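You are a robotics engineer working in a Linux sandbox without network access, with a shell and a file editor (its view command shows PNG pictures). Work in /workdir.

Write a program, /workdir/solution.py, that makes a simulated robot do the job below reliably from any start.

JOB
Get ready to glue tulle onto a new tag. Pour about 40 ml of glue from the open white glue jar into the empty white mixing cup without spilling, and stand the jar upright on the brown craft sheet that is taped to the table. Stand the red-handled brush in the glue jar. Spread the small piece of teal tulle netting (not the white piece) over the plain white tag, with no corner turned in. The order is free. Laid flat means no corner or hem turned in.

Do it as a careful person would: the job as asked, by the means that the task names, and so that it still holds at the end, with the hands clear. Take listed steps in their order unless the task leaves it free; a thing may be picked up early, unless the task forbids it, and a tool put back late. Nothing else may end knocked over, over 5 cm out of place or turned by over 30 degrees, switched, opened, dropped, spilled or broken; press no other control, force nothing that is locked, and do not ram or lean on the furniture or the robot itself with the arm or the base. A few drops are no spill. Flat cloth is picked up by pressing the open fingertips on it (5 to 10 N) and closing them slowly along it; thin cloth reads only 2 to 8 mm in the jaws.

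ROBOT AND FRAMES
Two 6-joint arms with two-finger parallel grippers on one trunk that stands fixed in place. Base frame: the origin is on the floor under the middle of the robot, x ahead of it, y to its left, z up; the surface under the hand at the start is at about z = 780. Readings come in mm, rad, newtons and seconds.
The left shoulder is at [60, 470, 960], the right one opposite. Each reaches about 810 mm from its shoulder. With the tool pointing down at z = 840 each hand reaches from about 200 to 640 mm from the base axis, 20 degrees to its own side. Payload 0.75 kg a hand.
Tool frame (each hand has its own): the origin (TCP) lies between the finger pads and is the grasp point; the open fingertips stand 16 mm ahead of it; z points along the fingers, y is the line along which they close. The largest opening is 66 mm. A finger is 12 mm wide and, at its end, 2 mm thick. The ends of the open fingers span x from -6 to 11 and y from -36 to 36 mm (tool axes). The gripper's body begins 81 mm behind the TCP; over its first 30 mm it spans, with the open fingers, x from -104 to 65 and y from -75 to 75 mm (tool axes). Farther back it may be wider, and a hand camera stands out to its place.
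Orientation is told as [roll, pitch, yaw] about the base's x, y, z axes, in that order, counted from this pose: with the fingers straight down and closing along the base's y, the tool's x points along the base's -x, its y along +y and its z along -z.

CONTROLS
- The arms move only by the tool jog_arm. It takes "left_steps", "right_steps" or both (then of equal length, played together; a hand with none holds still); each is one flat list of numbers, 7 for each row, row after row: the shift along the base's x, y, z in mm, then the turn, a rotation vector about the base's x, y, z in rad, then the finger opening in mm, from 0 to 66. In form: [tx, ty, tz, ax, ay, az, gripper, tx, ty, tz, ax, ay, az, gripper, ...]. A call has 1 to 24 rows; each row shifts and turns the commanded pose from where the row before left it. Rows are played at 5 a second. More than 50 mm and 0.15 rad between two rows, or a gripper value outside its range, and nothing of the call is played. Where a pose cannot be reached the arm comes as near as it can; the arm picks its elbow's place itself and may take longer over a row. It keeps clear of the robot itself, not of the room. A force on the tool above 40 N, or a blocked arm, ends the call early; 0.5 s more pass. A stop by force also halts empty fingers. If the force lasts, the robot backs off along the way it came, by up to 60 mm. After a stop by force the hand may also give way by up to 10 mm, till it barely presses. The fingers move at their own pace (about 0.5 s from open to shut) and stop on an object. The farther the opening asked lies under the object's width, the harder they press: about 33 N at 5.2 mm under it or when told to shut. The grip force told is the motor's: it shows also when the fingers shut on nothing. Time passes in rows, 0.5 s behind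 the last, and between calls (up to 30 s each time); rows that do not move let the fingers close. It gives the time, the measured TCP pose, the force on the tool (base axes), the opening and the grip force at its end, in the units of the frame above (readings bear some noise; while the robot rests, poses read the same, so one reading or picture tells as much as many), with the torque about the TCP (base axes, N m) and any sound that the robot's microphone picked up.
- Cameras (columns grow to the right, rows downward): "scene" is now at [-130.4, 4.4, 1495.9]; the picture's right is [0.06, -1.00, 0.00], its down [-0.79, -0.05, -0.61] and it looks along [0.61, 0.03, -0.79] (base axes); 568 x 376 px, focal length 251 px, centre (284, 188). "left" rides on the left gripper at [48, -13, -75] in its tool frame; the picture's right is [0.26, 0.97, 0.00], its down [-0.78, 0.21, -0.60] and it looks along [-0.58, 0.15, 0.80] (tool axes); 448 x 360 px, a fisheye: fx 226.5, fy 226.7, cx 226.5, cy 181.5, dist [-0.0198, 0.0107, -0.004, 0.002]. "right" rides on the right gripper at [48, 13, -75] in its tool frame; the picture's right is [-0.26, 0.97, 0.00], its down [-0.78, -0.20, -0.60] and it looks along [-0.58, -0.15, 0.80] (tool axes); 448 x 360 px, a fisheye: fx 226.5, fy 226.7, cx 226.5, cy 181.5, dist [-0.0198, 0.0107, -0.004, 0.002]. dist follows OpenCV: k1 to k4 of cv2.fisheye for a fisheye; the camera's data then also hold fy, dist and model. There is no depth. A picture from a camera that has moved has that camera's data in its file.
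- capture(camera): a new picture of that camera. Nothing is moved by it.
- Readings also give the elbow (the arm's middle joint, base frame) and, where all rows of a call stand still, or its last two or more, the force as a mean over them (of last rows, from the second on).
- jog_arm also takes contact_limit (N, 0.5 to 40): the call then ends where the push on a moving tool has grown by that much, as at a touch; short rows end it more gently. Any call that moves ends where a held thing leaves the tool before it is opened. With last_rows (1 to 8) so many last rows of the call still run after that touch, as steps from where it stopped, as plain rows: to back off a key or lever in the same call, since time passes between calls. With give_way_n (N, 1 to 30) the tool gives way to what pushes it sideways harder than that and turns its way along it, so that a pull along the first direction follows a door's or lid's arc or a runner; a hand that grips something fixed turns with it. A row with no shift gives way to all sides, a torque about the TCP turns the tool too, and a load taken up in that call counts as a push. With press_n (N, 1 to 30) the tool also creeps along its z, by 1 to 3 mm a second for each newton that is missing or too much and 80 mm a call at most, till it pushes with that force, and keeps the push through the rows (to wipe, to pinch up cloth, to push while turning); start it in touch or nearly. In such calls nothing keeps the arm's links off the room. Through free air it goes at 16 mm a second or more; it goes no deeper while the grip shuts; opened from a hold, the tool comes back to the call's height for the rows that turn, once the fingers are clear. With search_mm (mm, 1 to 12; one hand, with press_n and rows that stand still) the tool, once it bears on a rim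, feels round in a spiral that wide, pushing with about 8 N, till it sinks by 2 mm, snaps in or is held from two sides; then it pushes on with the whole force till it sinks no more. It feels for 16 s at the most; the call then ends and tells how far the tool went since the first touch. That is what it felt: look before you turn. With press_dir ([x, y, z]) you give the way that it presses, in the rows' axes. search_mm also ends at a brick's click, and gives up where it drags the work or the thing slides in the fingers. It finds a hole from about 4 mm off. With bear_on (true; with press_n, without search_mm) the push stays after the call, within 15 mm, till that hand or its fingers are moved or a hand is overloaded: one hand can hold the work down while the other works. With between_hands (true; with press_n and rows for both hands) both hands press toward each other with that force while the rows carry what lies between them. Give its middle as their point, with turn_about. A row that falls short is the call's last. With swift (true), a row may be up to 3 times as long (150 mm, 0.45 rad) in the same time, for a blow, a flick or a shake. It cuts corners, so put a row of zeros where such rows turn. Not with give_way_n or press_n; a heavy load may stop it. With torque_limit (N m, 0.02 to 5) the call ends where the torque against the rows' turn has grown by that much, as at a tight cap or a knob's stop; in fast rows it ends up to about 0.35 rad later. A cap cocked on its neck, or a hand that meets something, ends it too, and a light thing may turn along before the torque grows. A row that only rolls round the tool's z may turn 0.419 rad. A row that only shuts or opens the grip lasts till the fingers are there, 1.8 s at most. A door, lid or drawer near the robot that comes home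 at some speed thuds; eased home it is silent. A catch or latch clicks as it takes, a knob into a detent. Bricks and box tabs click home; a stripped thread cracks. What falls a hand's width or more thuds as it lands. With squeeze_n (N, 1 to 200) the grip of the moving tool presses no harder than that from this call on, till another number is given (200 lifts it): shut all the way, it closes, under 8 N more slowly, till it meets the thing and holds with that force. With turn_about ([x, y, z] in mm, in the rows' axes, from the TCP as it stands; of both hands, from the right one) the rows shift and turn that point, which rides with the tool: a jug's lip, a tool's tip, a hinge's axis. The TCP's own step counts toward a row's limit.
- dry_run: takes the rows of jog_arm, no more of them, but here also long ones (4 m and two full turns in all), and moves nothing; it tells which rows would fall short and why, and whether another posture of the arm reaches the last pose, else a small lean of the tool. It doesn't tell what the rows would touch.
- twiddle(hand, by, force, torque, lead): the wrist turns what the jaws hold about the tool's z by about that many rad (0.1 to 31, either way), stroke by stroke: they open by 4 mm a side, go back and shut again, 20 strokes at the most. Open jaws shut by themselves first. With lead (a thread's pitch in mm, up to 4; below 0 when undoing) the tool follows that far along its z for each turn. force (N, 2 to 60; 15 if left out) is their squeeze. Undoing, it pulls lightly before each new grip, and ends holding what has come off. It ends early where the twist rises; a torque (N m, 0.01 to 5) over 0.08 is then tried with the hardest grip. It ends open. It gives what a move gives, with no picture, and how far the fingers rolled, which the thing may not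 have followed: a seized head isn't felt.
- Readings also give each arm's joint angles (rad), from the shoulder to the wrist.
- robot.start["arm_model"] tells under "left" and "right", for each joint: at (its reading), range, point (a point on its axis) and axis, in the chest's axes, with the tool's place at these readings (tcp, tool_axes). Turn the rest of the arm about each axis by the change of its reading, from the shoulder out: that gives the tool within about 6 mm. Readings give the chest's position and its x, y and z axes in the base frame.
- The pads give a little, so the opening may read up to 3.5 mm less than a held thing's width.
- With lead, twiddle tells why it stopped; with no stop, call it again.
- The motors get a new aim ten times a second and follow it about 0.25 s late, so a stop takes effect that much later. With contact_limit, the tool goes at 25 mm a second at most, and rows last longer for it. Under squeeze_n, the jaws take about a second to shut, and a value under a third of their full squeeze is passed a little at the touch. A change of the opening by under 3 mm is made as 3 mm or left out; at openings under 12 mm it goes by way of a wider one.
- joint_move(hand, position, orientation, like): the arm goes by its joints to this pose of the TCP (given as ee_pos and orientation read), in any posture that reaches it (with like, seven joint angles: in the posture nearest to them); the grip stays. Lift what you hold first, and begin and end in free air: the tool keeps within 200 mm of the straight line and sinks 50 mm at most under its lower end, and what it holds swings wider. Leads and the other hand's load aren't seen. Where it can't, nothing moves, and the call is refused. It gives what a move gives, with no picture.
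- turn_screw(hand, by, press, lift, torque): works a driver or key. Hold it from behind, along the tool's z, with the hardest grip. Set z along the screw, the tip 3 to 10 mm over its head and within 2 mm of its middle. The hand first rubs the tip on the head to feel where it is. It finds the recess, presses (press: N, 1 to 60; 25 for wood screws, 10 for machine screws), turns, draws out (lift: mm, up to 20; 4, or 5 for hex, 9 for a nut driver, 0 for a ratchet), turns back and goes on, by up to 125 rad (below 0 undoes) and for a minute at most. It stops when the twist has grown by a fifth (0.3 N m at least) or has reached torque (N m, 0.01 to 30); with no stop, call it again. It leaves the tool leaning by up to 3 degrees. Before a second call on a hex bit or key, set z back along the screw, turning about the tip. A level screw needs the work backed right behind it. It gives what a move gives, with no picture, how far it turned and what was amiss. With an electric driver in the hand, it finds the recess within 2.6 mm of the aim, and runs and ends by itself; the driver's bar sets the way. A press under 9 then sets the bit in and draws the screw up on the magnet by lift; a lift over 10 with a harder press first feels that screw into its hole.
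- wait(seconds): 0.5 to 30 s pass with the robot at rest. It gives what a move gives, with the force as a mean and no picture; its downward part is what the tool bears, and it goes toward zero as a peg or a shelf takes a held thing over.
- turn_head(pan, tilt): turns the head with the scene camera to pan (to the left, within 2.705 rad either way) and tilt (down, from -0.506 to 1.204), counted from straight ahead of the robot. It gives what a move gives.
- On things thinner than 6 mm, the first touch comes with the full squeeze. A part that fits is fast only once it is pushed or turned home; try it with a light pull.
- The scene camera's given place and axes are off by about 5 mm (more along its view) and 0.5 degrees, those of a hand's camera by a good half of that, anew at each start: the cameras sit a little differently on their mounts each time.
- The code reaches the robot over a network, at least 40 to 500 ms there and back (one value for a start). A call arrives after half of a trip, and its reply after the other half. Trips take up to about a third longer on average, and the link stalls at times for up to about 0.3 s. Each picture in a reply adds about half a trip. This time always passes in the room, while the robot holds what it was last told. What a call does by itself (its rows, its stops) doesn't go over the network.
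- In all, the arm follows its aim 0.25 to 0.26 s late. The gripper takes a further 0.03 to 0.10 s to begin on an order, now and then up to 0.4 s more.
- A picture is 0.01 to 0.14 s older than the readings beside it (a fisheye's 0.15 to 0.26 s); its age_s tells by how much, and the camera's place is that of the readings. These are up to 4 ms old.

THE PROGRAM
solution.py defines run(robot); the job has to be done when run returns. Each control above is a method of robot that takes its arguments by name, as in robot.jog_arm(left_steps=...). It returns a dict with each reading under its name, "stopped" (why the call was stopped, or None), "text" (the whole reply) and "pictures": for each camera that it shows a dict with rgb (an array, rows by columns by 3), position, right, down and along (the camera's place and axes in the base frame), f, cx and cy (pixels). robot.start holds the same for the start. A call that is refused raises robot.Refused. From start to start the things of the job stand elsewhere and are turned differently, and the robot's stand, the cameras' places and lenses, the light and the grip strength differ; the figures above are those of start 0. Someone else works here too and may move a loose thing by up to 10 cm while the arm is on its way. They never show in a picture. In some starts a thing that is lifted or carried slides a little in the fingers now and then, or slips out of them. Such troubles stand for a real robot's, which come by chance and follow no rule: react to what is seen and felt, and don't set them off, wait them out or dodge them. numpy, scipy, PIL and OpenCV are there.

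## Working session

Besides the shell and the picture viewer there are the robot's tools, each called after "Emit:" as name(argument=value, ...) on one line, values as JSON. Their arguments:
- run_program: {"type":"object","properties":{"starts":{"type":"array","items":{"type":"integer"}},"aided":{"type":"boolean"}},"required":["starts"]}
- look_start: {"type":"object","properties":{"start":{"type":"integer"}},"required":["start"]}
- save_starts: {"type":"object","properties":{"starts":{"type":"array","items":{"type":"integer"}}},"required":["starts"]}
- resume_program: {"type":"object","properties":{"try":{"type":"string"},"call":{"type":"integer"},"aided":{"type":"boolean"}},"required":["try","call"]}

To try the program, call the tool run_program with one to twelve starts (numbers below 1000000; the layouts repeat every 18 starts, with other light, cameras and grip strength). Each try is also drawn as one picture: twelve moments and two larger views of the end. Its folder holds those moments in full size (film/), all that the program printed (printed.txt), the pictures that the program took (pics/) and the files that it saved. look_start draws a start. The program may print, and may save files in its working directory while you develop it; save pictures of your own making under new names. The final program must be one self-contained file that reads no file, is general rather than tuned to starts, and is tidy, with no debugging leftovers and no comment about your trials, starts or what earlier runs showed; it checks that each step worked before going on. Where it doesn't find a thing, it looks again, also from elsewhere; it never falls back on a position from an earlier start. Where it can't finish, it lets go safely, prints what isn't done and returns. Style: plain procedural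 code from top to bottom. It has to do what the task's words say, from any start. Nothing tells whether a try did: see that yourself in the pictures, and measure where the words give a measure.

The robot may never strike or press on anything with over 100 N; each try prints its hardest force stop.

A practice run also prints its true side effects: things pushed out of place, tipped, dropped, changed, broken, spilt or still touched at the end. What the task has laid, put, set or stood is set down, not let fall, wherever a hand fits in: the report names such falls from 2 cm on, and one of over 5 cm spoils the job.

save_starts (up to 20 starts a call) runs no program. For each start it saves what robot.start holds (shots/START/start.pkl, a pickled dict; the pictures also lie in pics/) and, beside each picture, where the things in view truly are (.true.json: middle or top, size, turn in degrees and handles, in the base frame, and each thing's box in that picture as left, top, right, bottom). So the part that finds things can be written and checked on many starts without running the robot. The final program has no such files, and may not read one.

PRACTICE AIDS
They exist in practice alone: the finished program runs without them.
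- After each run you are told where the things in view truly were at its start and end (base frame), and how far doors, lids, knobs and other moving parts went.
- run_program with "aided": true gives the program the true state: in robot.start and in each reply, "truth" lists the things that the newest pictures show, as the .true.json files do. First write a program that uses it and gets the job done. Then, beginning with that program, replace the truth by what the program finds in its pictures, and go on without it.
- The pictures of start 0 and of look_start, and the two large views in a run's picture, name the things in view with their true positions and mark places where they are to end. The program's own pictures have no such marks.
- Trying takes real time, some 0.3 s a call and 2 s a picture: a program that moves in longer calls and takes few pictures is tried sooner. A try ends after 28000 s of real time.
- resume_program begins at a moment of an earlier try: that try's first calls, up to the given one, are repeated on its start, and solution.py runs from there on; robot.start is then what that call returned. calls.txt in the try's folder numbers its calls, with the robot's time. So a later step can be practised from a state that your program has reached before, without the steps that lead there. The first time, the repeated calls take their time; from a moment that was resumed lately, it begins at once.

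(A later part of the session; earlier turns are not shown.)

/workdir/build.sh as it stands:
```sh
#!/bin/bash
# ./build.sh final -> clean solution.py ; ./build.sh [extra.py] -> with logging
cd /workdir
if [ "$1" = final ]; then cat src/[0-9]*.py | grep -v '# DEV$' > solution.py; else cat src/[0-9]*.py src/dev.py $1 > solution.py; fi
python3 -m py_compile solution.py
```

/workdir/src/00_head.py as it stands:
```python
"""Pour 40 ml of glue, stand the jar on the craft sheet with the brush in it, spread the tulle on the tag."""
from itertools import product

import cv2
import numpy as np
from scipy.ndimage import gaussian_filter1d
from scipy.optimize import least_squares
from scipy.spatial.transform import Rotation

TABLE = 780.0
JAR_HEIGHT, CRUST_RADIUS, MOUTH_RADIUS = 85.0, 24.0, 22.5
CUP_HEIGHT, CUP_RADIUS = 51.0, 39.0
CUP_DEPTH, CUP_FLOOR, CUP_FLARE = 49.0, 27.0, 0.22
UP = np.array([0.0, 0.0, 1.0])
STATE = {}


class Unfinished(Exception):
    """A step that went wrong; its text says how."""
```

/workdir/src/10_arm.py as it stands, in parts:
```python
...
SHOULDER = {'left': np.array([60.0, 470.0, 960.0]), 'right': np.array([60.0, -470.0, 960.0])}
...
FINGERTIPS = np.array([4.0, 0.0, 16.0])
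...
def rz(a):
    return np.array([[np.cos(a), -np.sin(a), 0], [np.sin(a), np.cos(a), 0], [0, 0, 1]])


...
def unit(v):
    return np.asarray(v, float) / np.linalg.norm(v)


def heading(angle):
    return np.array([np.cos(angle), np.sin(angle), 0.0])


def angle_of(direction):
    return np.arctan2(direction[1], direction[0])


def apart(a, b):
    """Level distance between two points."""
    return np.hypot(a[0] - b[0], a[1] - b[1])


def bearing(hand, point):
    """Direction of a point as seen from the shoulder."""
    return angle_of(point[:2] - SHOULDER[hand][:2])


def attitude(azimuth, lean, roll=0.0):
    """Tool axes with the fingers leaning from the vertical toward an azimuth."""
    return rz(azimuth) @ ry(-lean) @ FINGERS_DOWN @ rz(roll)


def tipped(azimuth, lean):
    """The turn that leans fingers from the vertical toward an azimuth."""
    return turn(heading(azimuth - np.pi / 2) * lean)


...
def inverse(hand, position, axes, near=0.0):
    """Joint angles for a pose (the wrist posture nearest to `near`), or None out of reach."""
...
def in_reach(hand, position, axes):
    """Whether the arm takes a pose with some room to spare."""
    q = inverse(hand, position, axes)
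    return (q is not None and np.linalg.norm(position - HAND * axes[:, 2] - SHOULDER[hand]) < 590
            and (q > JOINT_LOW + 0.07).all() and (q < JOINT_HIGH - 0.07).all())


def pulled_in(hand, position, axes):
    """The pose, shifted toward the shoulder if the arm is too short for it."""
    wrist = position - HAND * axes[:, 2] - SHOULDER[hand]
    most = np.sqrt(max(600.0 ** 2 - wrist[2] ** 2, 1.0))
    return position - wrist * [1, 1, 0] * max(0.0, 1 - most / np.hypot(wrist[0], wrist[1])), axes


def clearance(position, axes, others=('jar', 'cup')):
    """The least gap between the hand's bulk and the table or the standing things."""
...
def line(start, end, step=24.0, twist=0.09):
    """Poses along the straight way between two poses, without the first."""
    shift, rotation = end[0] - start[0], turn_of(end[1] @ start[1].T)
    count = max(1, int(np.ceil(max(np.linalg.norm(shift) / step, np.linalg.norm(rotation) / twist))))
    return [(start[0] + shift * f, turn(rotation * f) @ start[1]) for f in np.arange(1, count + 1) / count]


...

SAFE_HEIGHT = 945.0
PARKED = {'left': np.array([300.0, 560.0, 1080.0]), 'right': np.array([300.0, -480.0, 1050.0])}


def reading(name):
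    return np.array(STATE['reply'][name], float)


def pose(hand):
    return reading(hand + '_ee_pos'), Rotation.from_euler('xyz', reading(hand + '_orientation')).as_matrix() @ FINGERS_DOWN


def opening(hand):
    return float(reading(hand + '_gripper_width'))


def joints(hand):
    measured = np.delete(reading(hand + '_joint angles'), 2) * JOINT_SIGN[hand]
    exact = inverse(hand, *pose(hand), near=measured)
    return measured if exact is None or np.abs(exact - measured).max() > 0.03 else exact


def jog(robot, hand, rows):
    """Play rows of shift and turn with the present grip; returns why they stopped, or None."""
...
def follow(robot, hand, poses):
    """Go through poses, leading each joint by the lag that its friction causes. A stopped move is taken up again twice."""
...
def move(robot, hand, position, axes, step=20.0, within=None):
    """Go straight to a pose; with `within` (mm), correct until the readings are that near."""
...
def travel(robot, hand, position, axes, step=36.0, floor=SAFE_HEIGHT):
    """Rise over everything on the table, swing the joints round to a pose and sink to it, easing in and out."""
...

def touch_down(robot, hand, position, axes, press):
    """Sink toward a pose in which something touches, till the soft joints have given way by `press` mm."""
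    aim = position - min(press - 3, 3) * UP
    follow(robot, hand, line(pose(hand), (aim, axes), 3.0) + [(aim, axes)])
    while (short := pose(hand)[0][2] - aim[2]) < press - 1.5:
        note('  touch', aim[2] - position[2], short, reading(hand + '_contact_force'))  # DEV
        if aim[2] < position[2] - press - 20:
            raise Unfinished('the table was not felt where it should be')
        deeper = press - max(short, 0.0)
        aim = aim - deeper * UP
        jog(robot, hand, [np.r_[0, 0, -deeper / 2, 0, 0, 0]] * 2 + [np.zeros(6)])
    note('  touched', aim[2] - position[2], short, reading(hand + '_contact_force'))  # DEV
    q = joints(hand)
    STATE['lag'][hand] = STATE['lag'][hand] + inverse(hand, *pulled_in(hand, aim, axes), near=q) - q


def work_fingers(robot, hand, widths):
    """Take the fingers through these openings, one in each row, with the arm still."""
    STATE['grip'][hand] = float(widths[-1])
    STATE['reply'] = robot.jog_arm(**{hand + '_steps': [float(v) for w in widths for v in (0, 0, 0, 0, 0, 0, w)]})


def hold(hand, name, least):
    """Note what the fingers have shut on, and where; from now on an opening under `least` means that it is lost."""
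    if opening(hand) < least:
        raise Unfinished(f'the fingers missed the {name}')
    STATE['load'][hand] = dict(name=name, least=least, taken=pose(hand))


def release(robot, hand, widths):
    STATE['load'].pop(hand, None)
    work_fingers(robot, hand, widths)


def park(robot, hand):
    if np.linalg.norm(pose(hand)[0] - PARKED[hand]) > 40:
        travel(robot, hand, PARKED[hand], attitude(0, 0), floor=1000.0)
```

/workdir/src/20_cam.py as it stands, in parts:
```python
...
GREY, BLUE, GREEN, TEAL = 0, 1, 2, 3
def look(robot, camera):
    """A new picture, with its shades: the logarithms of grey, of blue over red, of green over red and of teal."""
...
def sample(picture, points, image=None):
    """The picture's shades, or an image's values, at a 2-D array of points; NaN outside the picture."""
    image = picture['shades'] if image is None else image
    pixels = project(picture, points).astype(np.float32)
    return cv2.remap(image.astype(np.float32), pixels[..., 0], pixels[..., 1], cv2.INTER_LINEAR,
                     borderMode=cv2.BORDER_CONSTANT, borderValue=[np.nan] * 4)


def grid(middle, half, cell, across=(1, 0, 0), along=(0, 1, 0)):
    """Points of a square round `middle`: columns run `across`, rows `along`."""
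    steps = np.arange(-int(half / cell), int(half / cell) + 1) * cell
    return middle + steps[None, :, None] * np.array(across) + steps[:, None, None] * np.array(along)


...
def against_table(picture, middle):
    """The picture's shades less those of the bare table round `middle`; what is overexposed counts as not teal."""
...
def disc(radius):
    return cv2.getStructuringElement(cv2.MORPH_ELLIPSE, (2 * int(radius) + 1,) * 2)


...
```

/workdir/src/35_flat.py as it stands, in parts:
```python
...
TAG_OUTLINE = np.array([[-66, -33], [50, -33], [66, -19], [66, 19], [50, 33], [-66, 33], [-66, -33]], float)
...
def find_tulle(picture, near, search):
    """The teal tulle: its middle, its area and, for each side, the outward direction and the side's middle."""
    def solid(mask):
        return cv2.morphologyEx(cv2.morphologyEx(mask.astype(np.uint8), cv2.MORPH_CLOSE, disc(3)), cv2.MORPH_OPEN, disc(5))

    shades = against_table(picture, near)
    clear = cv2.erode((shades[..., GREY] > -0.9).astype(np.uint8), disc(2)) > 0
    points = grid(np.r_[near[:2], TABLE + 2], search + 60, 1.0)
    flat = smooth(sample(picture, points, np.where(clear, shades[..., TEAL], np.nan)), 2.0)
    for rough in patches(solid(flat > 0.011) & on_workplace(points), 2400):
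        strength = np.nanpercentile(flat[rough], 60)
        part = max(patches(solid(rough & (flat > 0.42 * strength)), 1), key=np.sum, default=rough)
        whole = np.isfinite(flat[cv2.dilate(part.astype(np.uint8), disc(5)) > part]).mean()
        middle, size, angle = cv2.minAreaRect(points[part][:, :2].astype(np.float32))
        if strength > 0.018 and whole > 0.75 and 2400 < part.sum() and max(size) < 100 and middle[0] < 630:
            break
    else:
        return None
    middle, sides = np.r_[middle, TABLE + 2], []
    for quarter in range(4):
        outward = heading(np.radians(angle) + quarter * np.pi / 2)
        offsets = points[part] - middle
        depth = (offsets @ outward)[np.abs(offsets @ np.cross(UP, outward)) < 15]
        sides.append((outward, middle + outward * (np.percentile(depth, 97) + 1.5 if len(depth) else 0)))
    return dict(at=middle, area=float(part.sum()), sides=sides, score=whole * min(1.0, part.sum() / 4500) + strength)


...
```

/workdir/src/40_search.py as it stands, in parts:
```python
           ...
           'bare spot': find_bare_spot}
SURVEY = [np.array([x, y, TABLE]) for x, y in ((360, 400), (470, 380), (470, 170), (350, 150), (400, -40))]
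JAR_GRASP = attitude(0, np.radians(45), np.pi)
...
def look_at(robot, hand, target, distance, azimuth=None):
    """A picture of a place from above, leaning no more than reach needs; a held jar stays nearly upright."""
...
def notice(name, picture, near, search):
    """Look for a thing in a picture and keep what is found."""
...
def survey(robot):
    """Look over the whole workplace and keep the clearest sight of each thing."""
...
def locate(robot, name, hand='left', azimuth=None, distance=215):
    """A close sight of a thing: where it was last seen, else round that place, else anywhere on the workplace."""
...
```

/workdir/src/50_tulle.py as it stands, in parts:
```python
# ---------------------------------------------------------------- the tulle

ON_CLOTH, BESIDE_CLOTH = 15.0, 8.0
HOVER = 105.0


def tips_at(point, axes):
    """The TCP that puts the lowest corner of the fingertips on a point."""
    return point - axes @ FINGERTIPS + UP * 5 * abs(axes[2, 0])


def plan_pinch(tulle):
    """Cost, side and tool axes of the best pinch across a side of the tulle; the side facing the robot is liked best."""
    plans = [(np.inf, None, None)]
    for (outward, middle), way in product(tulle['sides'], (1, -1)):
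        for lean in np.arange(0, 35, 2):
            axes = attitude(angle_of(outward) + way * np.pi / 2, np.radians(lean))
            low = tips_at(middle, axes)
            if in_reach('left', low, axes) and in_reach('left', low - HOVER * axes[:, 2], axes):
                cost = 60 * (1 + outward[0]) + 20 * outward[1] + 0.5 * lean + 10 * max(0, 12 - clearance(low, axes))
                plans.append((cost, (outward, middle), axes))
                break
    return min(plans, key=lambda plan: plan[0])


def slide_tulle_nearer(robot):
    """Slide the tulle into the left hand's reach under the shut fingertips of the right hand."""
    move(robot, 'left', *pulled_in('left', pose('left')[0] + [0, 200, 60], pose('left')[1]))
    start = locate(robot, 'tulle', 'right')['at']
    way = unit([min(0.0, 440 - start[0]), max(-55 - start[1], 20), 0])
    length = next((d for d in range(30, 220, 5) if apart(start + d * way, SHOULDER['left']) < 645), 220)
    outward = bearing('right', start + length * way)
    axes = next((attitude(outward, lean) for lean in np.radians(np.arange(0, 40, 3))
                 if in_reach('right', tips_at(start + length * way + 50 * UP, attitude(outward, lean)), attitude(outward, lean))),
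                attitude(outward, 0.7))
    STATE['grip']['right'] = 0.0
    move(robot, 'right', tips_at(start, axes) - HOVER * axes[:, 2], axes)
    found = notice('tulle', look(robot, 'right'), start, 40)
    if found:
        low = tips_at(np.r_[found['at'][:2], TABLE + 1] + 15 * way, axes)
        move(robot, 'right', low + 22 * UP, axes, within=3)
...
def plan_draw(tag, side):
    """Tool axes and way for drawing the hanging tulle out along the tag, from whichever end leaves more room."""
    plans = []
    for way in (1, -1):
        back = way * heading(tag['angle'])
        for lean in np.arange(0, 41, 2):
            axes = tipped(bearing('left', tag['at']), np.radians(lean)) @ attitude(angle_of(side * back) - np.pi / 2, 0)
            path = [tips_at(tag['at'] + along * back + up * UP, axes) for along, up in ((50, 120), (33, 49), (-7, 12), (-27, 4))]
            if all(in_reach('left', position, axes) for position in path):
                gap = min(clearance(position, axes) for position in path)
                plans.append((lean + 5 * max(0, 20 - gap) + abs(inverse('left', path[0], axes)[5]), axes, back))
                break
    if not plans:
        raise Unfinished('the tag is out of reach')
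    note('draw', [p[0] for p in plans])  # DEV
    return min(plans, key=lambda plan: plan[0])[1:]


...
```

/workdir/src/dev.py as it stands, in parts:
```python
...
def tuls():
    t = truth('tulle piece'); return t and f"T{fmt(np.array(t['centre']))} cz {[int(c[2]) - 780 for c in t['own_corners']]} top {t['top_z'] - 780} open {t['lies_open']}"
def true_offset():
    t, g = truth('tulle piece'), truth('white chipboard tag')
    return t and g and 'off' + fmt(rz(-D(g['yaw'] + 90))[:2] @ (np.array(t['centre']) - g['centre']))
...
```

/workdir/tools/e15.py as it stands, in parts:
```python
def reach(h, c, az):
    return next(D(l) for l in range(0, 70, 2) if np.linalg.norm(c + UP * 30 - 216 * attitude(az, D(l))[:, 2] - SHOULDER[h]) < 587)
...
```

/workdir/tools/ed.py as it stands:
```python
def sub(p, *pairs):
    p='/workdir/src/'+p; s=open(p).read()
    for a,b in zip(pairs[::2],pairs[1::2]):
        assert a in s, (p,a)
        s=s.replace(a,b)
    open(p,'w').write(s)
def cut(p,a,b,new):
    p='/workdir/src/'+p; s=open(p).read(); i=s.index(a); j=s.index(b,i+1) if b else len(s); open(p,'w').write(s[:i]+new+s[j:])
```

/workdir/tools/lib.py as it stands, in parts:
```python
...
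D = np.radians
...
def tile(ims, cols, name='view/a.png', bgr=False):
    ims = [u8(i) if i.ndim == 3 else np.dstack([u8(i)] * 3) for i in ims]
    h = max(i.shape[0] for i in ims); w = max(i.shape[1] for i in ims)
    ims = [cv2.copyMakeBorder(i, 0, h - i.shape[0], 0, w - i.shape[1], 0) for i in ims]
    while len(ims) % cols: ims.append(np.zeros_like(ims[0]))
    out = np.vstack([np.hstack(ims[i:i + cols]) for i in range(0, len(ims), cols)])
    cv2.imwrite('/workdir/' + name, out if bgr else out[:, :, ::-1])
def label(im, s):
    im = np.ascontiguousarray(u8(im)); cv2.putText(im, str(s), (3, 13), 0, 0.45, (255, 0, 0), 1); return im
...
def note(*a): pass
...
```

```bash
cd /workdir && cp -r src src_ctx4 && python3 - <<'E'
exec(open('tools/ed.py').read())
cut('10_arm.py','def touch_down(','def hold(','''def work_fingers(robot, hand, widths, press=None):
    """Take the fingers through these openings, one in each row; with `press` (N) the hand bears down meanwhile."""
    STATE['grip'][hand] = float(widths[-1])
    steps = {hand + '_steps': [float(v) for width in widths for v in (0, 0, 0, 0, 0, 0, width)]}
    STATE['reply'] = robot.jog_arm(**steps, **(dict(press_n=press, press_dir=[0, 0, -1]) if press else {}))
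    if STATE['reply']['stopped']: note('STOPPED fingers', STATE['reply']['stopped'])  # DEV
    if press and not STATE['reply']['stopped']:
        (position, axes), q = pose(hand), joints(hand)
        STATE['lag'][hand] = inverse(hand, *pulled_in(hand, position - PRESS_DEPTH * UP, axes), near=q) - q


def touch_down(robot, hand, position, axes, press):
    """Sink slowly to a pose in which something touches, and on till the hand bears down with `press` N."""
    follow(robot, hand, line(pose(hand), (position, axes), 3.0) + [(position, axes)])
    note('  sunk', pose(hand)[0] - position, reading(hand + '_contact_force'))  # DEV
    work_fingers(robot, hand, [STATE['grip'][hand]] * 10, press)
    note('  pressed', pose(hand)[0] - position, reading(hand + '_contact_force'))  # DEV


''')
sub('10_arm.py',"SAFE_HEIGHT = 945.0\n","SAFE_HEIGHT = 945.0\nPRESS_DEPTH = 14.0\n")
sub('00_head.py',"WANTED","WANTED") if False else None
open('src/50_tulle.py','w').write('''# ---------------------------------------------------------------- the tulle

ON_CLOTH, BESIDE_CLOTH = 11.0, 7.0
HOVER, DRAG_HEIGHT = 105.0, 25.0
PINCH_TO_MIDDLE, PINCH_TO_SWIVEL = 29.0, 45.0


def tips_at(point, axes):
    """The TCP that puts the lowest corner of the fingertips on a point."""
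    return point - axes @ FINGERTIPS + UP * 5 * abs(axes[2, 0])


def leaned_out(hand, point, axes):
    """Tool axes, leaned outward no more than the fingertips need to reach a point, and that lean in degrees."""
    for lean in range(45):
        leaned = tipped(bearing(hand, point), np.radians(lean)) @ axes
        if in_reach(hand, tips_at(point, leaned), leaned):
            return leaned, lean
    return leaned, np.inf


def pinch_axes(outward, hem):
    """The most upright tool axes that close across a hem with both fingertips on the table; None out of reach."""
    for lean, way in product(np.radians(np.arange(0, 37, 2)), (1, -1)):
        axes = attitude(angle_of(outward) + way * np.pi / 2, lean)
        if in_reach('left', tips_at(hem, axes), axes) and in_reach('left', tips_at(hem, axes) - HOVER * axes[:, 2], axes):
            return axes
    return None


def drag_path(hem, outward, axes, middle, facing):
    """Cost and poses for drawing the pinched cloth low over the table till it lies on `middle`, its hem `facing` ahead.

    The hand turns as the trailing cloth does, so that the cloth is neither twisted nor pushed.
    """
    end = np.r_[(middle + PINCH_TO_MIDDLE * facing)[:2], hem[2]]
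    shares = np.linspace(0, 1, 4 + int(apart(hem, end) / 7))[:, None]
    points = (1 - shares) ** 2 * hem + 2 * shares * (1 - shares) * (end - 0.4 * apart(hem, end) * facing) + shares ** 2 * end
    yaws, pushed = [angle_of(outward)], 0.0
    for step in np.diff(points, axis=0):
        ahead, aside, _ = rz(-yaws[-1]) @ step
        pushed += max(0.0, -ahead)
        yaws.append(yaws[-1] + aside / PINCH_TO_SWIVEL)
    forced = angle_of(rz(-yaws[-1]) @ facing)
    poses, leans = [], []
    for point, yaw in zip(points, yaws + forced * shares[:, 0] ** 2):
        raised = point + UP * min(DRAG_HEIGHT, 16 + 0.3 * apart(point, end))
        leaned, lean = leaned_out('left', raised, rz(yaw - yaws[0]) @ axes)
        poses.append((tips_at(raised, leaned), leaned))
        leans.append(lean)
    gap = min(clearance(position - 8 * UP, leaned) for position, leaned in poses)
    turned = np.degrees(np.abs(np.diff(yaws)).sum())
    return 2 * pushed + np.degrees(abs(forced)) + 0.15 * turned + 0.5 * max(leans) + 5 * max(0, 15 - gap), poses


def plan_drag(tulle, tag):
    """Cost, side of the tulle to pinch, tool axes and final facing of the easiest drag onto the tag."""
    plans = [(np.inf, None, None, None)]
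    for outward, hem in tulle['sides']:
        axes = pinch_axes(outward, hem)
        if 'hem' in STATE and outward @ STATE['hem'] < 0.7: continue  # DEV
        if axes is not None:
            cramped = 5 * max(0, 12 - clearance(tips_at(hem, axes), axes))
            for quarter, slant in product(range(4), (0, -15, 15)):
                facing = heading(tag['angle'] + np.radians(90 * quarter + slant))
                cost = drag_path(hem, outward, axes, tag['at'], facing)[0] + cramped + 0.6 * abs(slant)
                plans.append((cost, (outward, hem), axes, facing))
    return min(plans, key=lambda plan: plan[0])


def slide_tulle_nearer(robot):
    """Slide the tulle into the left hand's reach under the shut fingertips of the right hand."""
    move(robot, 'left', *pulled_in('left', pose('left')[0] + [0, 200, 60], pose('left')[1]))
    start = locate(robot, 'tulle', 'right')['at']
    way = unit([min(0.0, 440 - start[0]), max(-55 - start[1], 20), 0])
    length = next((d for d in range(30, 220, 5) if apart(start + d * way, SHOULDER['left']) < 645), 220)
    end = start + length * way
    axes, _ = leaned_out('right', end + 50 * UP, attitude(bearing('right', end), 0))
    move(robot, 'right', tips_at(start, axes) - HOVER * axes[:, 2], axes)
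    found = notice('tulle', look(robot, 'right'), start, 40)
    if found:
        STATE['grip']['right'] = 0.0
        low = tips_at(np.r_[found['at'][:2], TABLE + 1] + 15 * way, axes)
        move(robot, 'right', low + 22 * UP, axes, within=3)
        touch_down(robot, 'right', low, axes, 2)
        jog(robot, 'right', [np.r_[7 * way, 0, 0, 0]] * int(length / 7))
        move(robot, 'right', pose('right')[0] + 60 * UP, axes, step=8)
        found['at'] = found['at'] + length * way
    STATE['grip']['right'] = 66.0
    park(robot, 'right')


def hem_offset(picture, hem, outward):
    """How far outward of `hem` the tulle's side runs in a picture from just above it."""
    shades = against_table(picture, hem)
    clear = cv2.erode((shades[..., GREY] > -1.0).astype(np.uint8), disc(3)) > 0
    points = grid(hem, 28, 0.5, outward, np.cross(UP, outward))
    flat = sample(picture, points, np.where(clear, shades[..., TEAL], np.nan))
    counts, sums = np.isfinite(flat).sum(0), np.nansum(flat, 0)
    means = np.convolve(sums, np.ones(24), 'valid') / np.maximum(np.convolve(counts, np.ones(24), 'valid'), 1)
    steps = means[2:64] - means[26:88]
    note('  hem offset', steps.argmax() * 0.5 - 15.25, steps.max())  # DEV
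    return steps.argmax() * 0.5 - 15.25 if steps.max() > 0.018 else None


def pinch_hem(robot, tulle, side, axes):
    """Pinch up one hem, with one finger on the cloth and one beside it. Returns the hem's outward direction."""
    width = STATE['grip']['left'] = ON_CLOTH + BESIDE_CLOTH
    travel(robot, 'left', tips_at(side[1], axes) - HOVER * axes[:, 2], axes, floor=900.0)
    nearer = notice('tulle', look(robot, 'left'), tulle['at'], 40)
    if nearer and apart(nearer['at'], tulle['at']) > 25:
        raise Unfinished('the tulle was no longer in its place')
    outward, hem = max(nearer['sides'], key=lambda other: other[0] @ side[0]) if nearer else side
    hem = np.r_[hem[:2], TABLE + 1]
    straddle = tips_at(-outward * (ON_CLOTH - BESIDE_CLOTH) / 2, axes)
    for _ in range(3):
        move(robot, 'left', hem + straddle + 22 * UP, axes, step=15, within=2)
        offset = hem_offset(look(robot, 'left'), hem, outward)
        if offset is None:
            raise Unfinished('the tulle was no longer in its place')
        hem = hem + offset * outward
        if abs(offset) < 5:
            break
    aim = hem + straddle
    for attempt in range(3):
        touch_down(robot, 'left', aim, axes, 2)
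        hem[2] = (pose('left')[0] - straddle)[2]
        hem = hem + (hem_offset(look(robot, 'left'), hem, outward) or 0.0) * outward
        miss = pose('left')[0] - straddle - hem
        note('  down', miss @ outward, miss @ np.cross(UP, outward), hem[2], tuls())  # DEV
        if attempt == 2 or abs(miss @ outward) < 2.5 and np.linalg.norm(miss) < 9:
            break
        aim = hem + straddle - 0.5 * (pose('left')[0] - aim) * [1, 1, 0]
        move(robot, 'left', pose('left')[0] + 18 * UP, axes, step=8)
        move(robot, 'left', aim + 18 * UP, axes, within=2)
    work_fingers(robot, 'left', [width] * 3 + [*np.repeat(np.arange(width - 4, 2, -4), 2), 0, 0, 0], 3)
    note('PINCH', opening('left'), ON_CLOTH - miss @ outward, miss @ np.cross(UP, outward), tuls())  # DEV
    hold('left', 'tulle', 0.35)
    return outward


def tulle_is_spread(robot):
    """Whether the tulle lies open over the tag."""
    STATE['grip']['left'] = 66.0
    place = STATE['seen']['tag']['at']
    picture = look_at(robot, 'left', place, 165)
    tag = notice('tag', picture, place, 60) or STATE['seen']['tag']
    tulle = notice('tulle', picture, place, 90)
    note('RESULT', tuls(), true_offset())  # DEV
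    if not tulle:
        return False
    along, across = rz(-tag['angle'])[:2] @ (tulle['at'] - tag['at'])
    share = tulle['area'] / STATE['tulle area']
    note('SPREAD', along, across, share)  # DEV
    return abs(along) < 28 and abs(across) < 16 and share > 0.8


def spread_tulle(robot):
    """Pinch the tulle by a hem, draw it onto the tag and let go just above the tag."""
    STATE['grip']['left'] = 66.0
    tag = locate(robot, 'tag', distance=190)
    tulle = locate(robot, 'tulle', azimuth=np.radians(-80))
    STATE.setdefault('tulle area', tulle['area'])
    if apart(tulle['at'], SHOULDER['left']) > 695:
        slide_tulle_nearer(robot)
        tulle = locate(robot, 'tulle', azimuth=np.radians(-80))
    cost, side, axes, facing = plan_drag(tulle, tag)
    if side is None:
        raise Unfinished('the tulle is out of reach')
    note('plan', cost, side[0], np.degrees(np.arccos(-axes[2, 2])), facing, tulle['area'], tuls())  # DEV
    outward = pinch_hem(robot, tulle, side, axes)
    _, poses = drag_path(pose('left')[0] - tips_at(np.zeros(3), axes), outward, axes, tag['at'], facing)
    move(robot, 'left', *poses[0], step=6)
    note('  lifted', pose('left')[0] - poses[0][0], tuls())  # DEV
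    for first in range(1, len(poses), 10):
        follow(robot, 'left', poses[first:first + 10])
        look(robot, 'left'); note('  drag', pose('left')[0] - poses[:first + 10][-1][0], opening('left'), tuls())  # DEV
    position, axes = poses[-1]
    move(robot, 'left', position - 8 * UP + 2 * facing, axes, step=3, within=2)
    look(robot, 'left'); note('  laid', tuls(), reading('left_contact_force'))  # DEV
    release(robot, 'left', [6, 12, 18, 24, 24])
    look(robot, 'left'); note('  open', tuls())  # DEV
    move(robot, 'left', pose('left')[0] + 50 * UP, axes, step=6)
    if not tulle_is_spread(robot):
        raise Unfinished("the tulle doesn't lie open over the tag")


''')
sub('40_search.py',"(400, -40))]","(400, -100))]")
sub('35_flat.py',"and middle[0] < 630:","and middle[0] < 630 and middle[1] > -280:")
E
cat > tools/plan_check.py <<'E'
exec(open('/workdir/tools/lib.py').read())
import time
rows=pickle.load(open('tools/layouts.pkl','rb'))
ims=[]
for s,T in rows.items():
    c=np.array(T['tulle piece']['centre'],float); K=np.array(T['tulle piece']['own_corners'],float)
    if apart(c,SHOULDER['left'])>695: K+=[0,105,0]; c+=[0,105,0]
    tulle=dict(at=c,sides=[(unit(((K[k]+K[(k+1)%4])/2-c)*[1,1,0]),(K[k]+K[(k+1)%4])/2) for k in range(4)])
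    g=T['white chipboard tag']; tag=dict(at=np.array(g['centre'],float),angle=D(g['yaw']+90))
    STATE['seen']={n:dict(at=np.array(T[m]['centre'],float)) for n,m in (('jar','glue jar'),('cup','mixing cup'))}
    im=np.full((300,330,3),255,np.uint8); P=lambda p:(int((330-p[1])*0.66),int((620-p[0])*0.66))
    for n,r in (('jar',34),('cup',39)): cv2.circle(im,P(STATE['seen'][n]['at']),int(r*.66),(0,0,0),1)
    cv2.polylines(im,[np.array([P(k) for k in K])],True,(0,160,160)); cv2.polylines(im,[np.array([P(tag['at']+rz(tag['angle'])@np.r_[o,0]) for o in TAG_OUTLINE])],True,(0,0,0))
    b=np.array(T['glue brush']['centre']); cv2.line(im,P(b-[92,0,0]),P(b+[92,0,0]),(200,0,0),3)
    out=[]
    for hem,col in (([0,1,0],(255,0,0)),([-1,0,0],(0,0,255))):
        STATE['hem']=np.array(hem); t0=time.time(); cost,side,axes,facing=plan_drag(tulle,tag)
        if side is None: out.append('none'); continue
        _,poses=drag_path(side[1],side[0],axes,tag['at'],facing)
        for p,a in poses: cv2.circle(im,P(p+a@FINGERTIPS),1,col,-1)
        gap=min(clearance(p,a) for p,a in poses); qs=np.array([inverse('left',*p) for p in poses])
        out.append(f"cost {cost:5.1f} lean {np.degrees(np.arccos(-axes[2,2])):3.0f}->{np.degrees(np.arccos(-poses[-1][1][2,2])):3.0f} face {np.degrees(angle_of(facing)):4.0f} gap {gap:3.0f} dq {np.abs(np.diff(qs,axis=0)).max():.2f} {time.time()-t0:.1f}s")
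    print(s,' | '.join(out)); ims.append(label(im,s))
tile(ims,6)
E
python3 tools/plan_check.py
```

```text
0 cost  11.7 lean  12-> 12 face  132 gap  67 dq 0.15 0.1s | cost  11.1 lean  12-> 12 face  132 gap  57 dq 0.17 0.1s
1 cost  25.0 lean  18-> 18 face  110 gap  66 dq 0.12 0.1s | cost  62.3 lean  14-> 14 face  110 gap  66 dq 0.21 0.2s
2 cost   4.3 lean  36-> 36 face  104 gap  40 dq 0.05 0.1s | cost 108.1 lean  24-> 24 face  104 gap   4 dq 0.22 0.2s
3 cost   7.4 lean  16-> 16 face  102 gap  57 dq 0.06 0.1s | cost  13.8 lean  12-> 12 face  102 gap  60 dq 0.19 0.1s
4 cost   1.1 lean  36-> 36 face   93 gap  36 dq 0.11 0.1s | cost  46.6 lean  24-> 24 face   78 gap  13 dq 0.23 0.3s
5 cost  30.1 lean  12-> 12 face -165 gap  57 dq 0.16 0.1s | cost  47.2 lean  12-> 12 face   90 gap  17 dq 0.14 0.1s
6 cost  18.5 lean  18-> 18 face  109 gap  28 dq 0.08 0.0s | cost  89.8 lean  14-> 14 face   94 gap   1 dq 0.19 0.1s
7 cost   9.2 lean  18-> 18 face   68 gap  32 dq 0.10 0.1s | cost  41.9 lean  14-> 14 face   83 gap  47 dq 0.20 0.2s
8 cost  10.1 lean  12-> 12 face  136 gap  67 dq 0.08 0.1s | cost  24.1 lean  12-> 12 face  136 gap  66 dq 0.21 0.1s
9 cost  16.4 lean  36-> 36 face  129 gap  56 dq 0.12 0.1s | cost  48.1 lean  24-> 24 face  114 gap  64 dq 0.23 0.2s
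10 cost  26.6 lean  18-> 18 face   62 gap  28 dq 0.09 0.0s | cost  40.2 lean  14-> 14 face   62 gap  52 dq 0.21 0.1s
11 cost  16.4 lean  16-> 16 face  139 gap  66 dq 0.11 0.1s | cost  37.5 lean  12-> 12 face  124 gap  30 dq 0.22 0.2s
12 cost   6.2 lean  16-> 16 face  126 gap  57 dq 0.07 0.1s | cost  71.5 lean  12-> 12 face  111 gap   9 dq 0.19 0.1s
13 cost  15.1 lean  18-> 18 face   95 gap  37 dq 0.10 0.1s | cost 109.2 lean  14-> 14 face   80 gap   4 dq 0.21 0.1s
14 cost   4.7 lean  18-> 18 face  110 gap  66 dq 0.06 0.1s | cost  13.6 lean  14-> 14 face  110 gap  26 dq 0.20 0.1s
15 cost  34.9 lean  18-> 18 face  121 gap  20 dq 0.12 0.0s | cost 128.6 lean  14-> 14 face   91 gap   0 dq 0.19 0.1s
16 cost  25.8 lean   0->  0 face  115 gap  22 dq 0.13 0.0s | cost  22.3 lean   4->  4 face  115 gap  19 dq 0.17 0.1s
17 cost   2.7 lean  36-> 36 face   91 gap  39 dq 0.12 0.0s | cost  62.6 lean  24-> 11 face   76 gap  18 dq 0.21 0.2s
```

View /workdir/view/a.png

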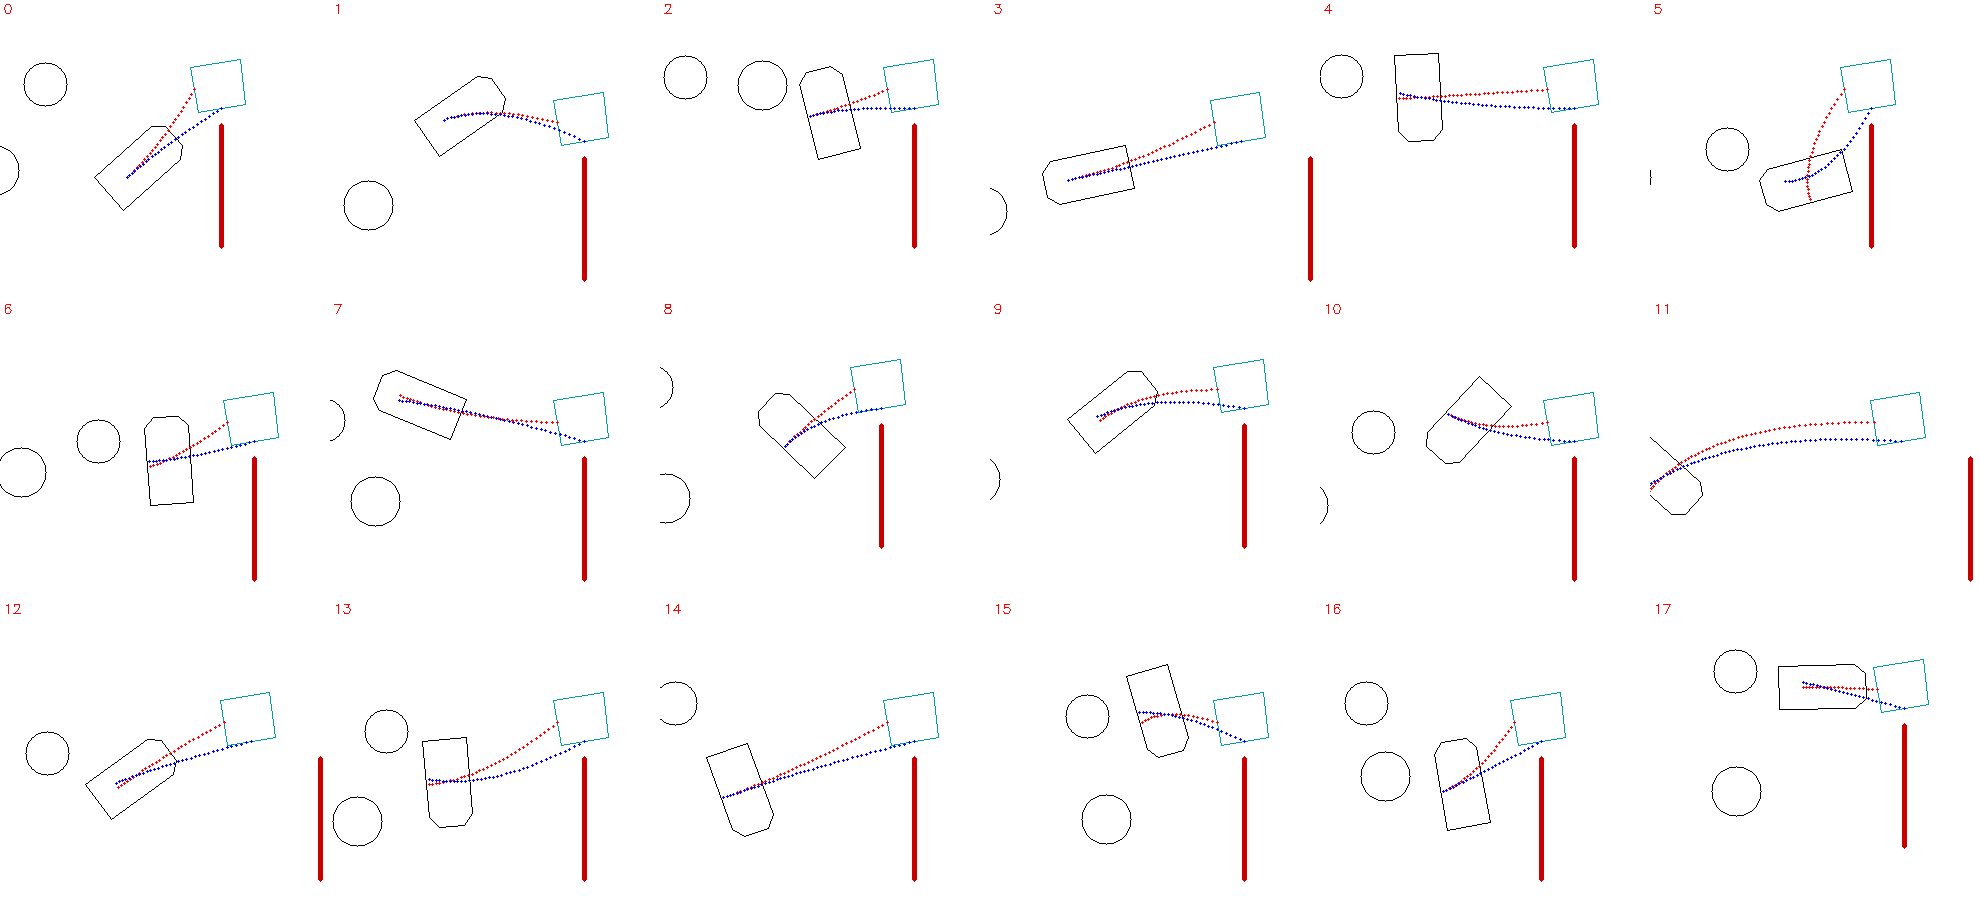

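```bash
cd /workdir && python3 - <<'E'
exec(open('tools/ed.py').read())
sub('50_tulle.py',"np.arange(0, 37, 2)","np.arange(0, 41, 2)")
E
cat > tools/e19.py <<'E'
def plain_run(robot):
    STATE.update(reply=robot.start, grip={hand: 66.0 for hand in SHOULDER}, lag={hand: np.zeros(6) for hand in SHOULDER}, load={}, mount={}, seen={})
    STATE['hem'] = np.array([0, 1., 0])
    park(robot, 'right')
    STATE['reply'] = robot.turn_head(pan=2, tilt=-0.5)
    survey(robot)
    for n in range(3):
        try:
            spread_tulle(robot); break
        except Unfinished as e:
            note('TROUBLE', str(e))
            if 'lie open' in str(e): break
            release(robot, 'left', [12, 24]); move(robot, 'left', pose('left')[0] + 50 * UP, pose('left')[1], step=8)
E
./build.sh tools/e19.py; grep -n "touch_down" src/*.py
```

```text
src/10_arm.py:226:def touch_down(robot, hand, position, axes, press):
src/50_tulle.py:85:        touch_down(robot, 'right', low, axes, 2)
src/50_tulle.py:126:        touch_down(robot, 'left', aim, axes, 2)
src/60_jar.py:118:    touch_down(robot, 'left', low, axes, 7)
src/70_brush.py:47:    touch_down(robot, hand, tips_at(point, axes), axes, 5)
src/70_brush.py:57:    touch_down(robot, hand, position, axes, 4)
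```

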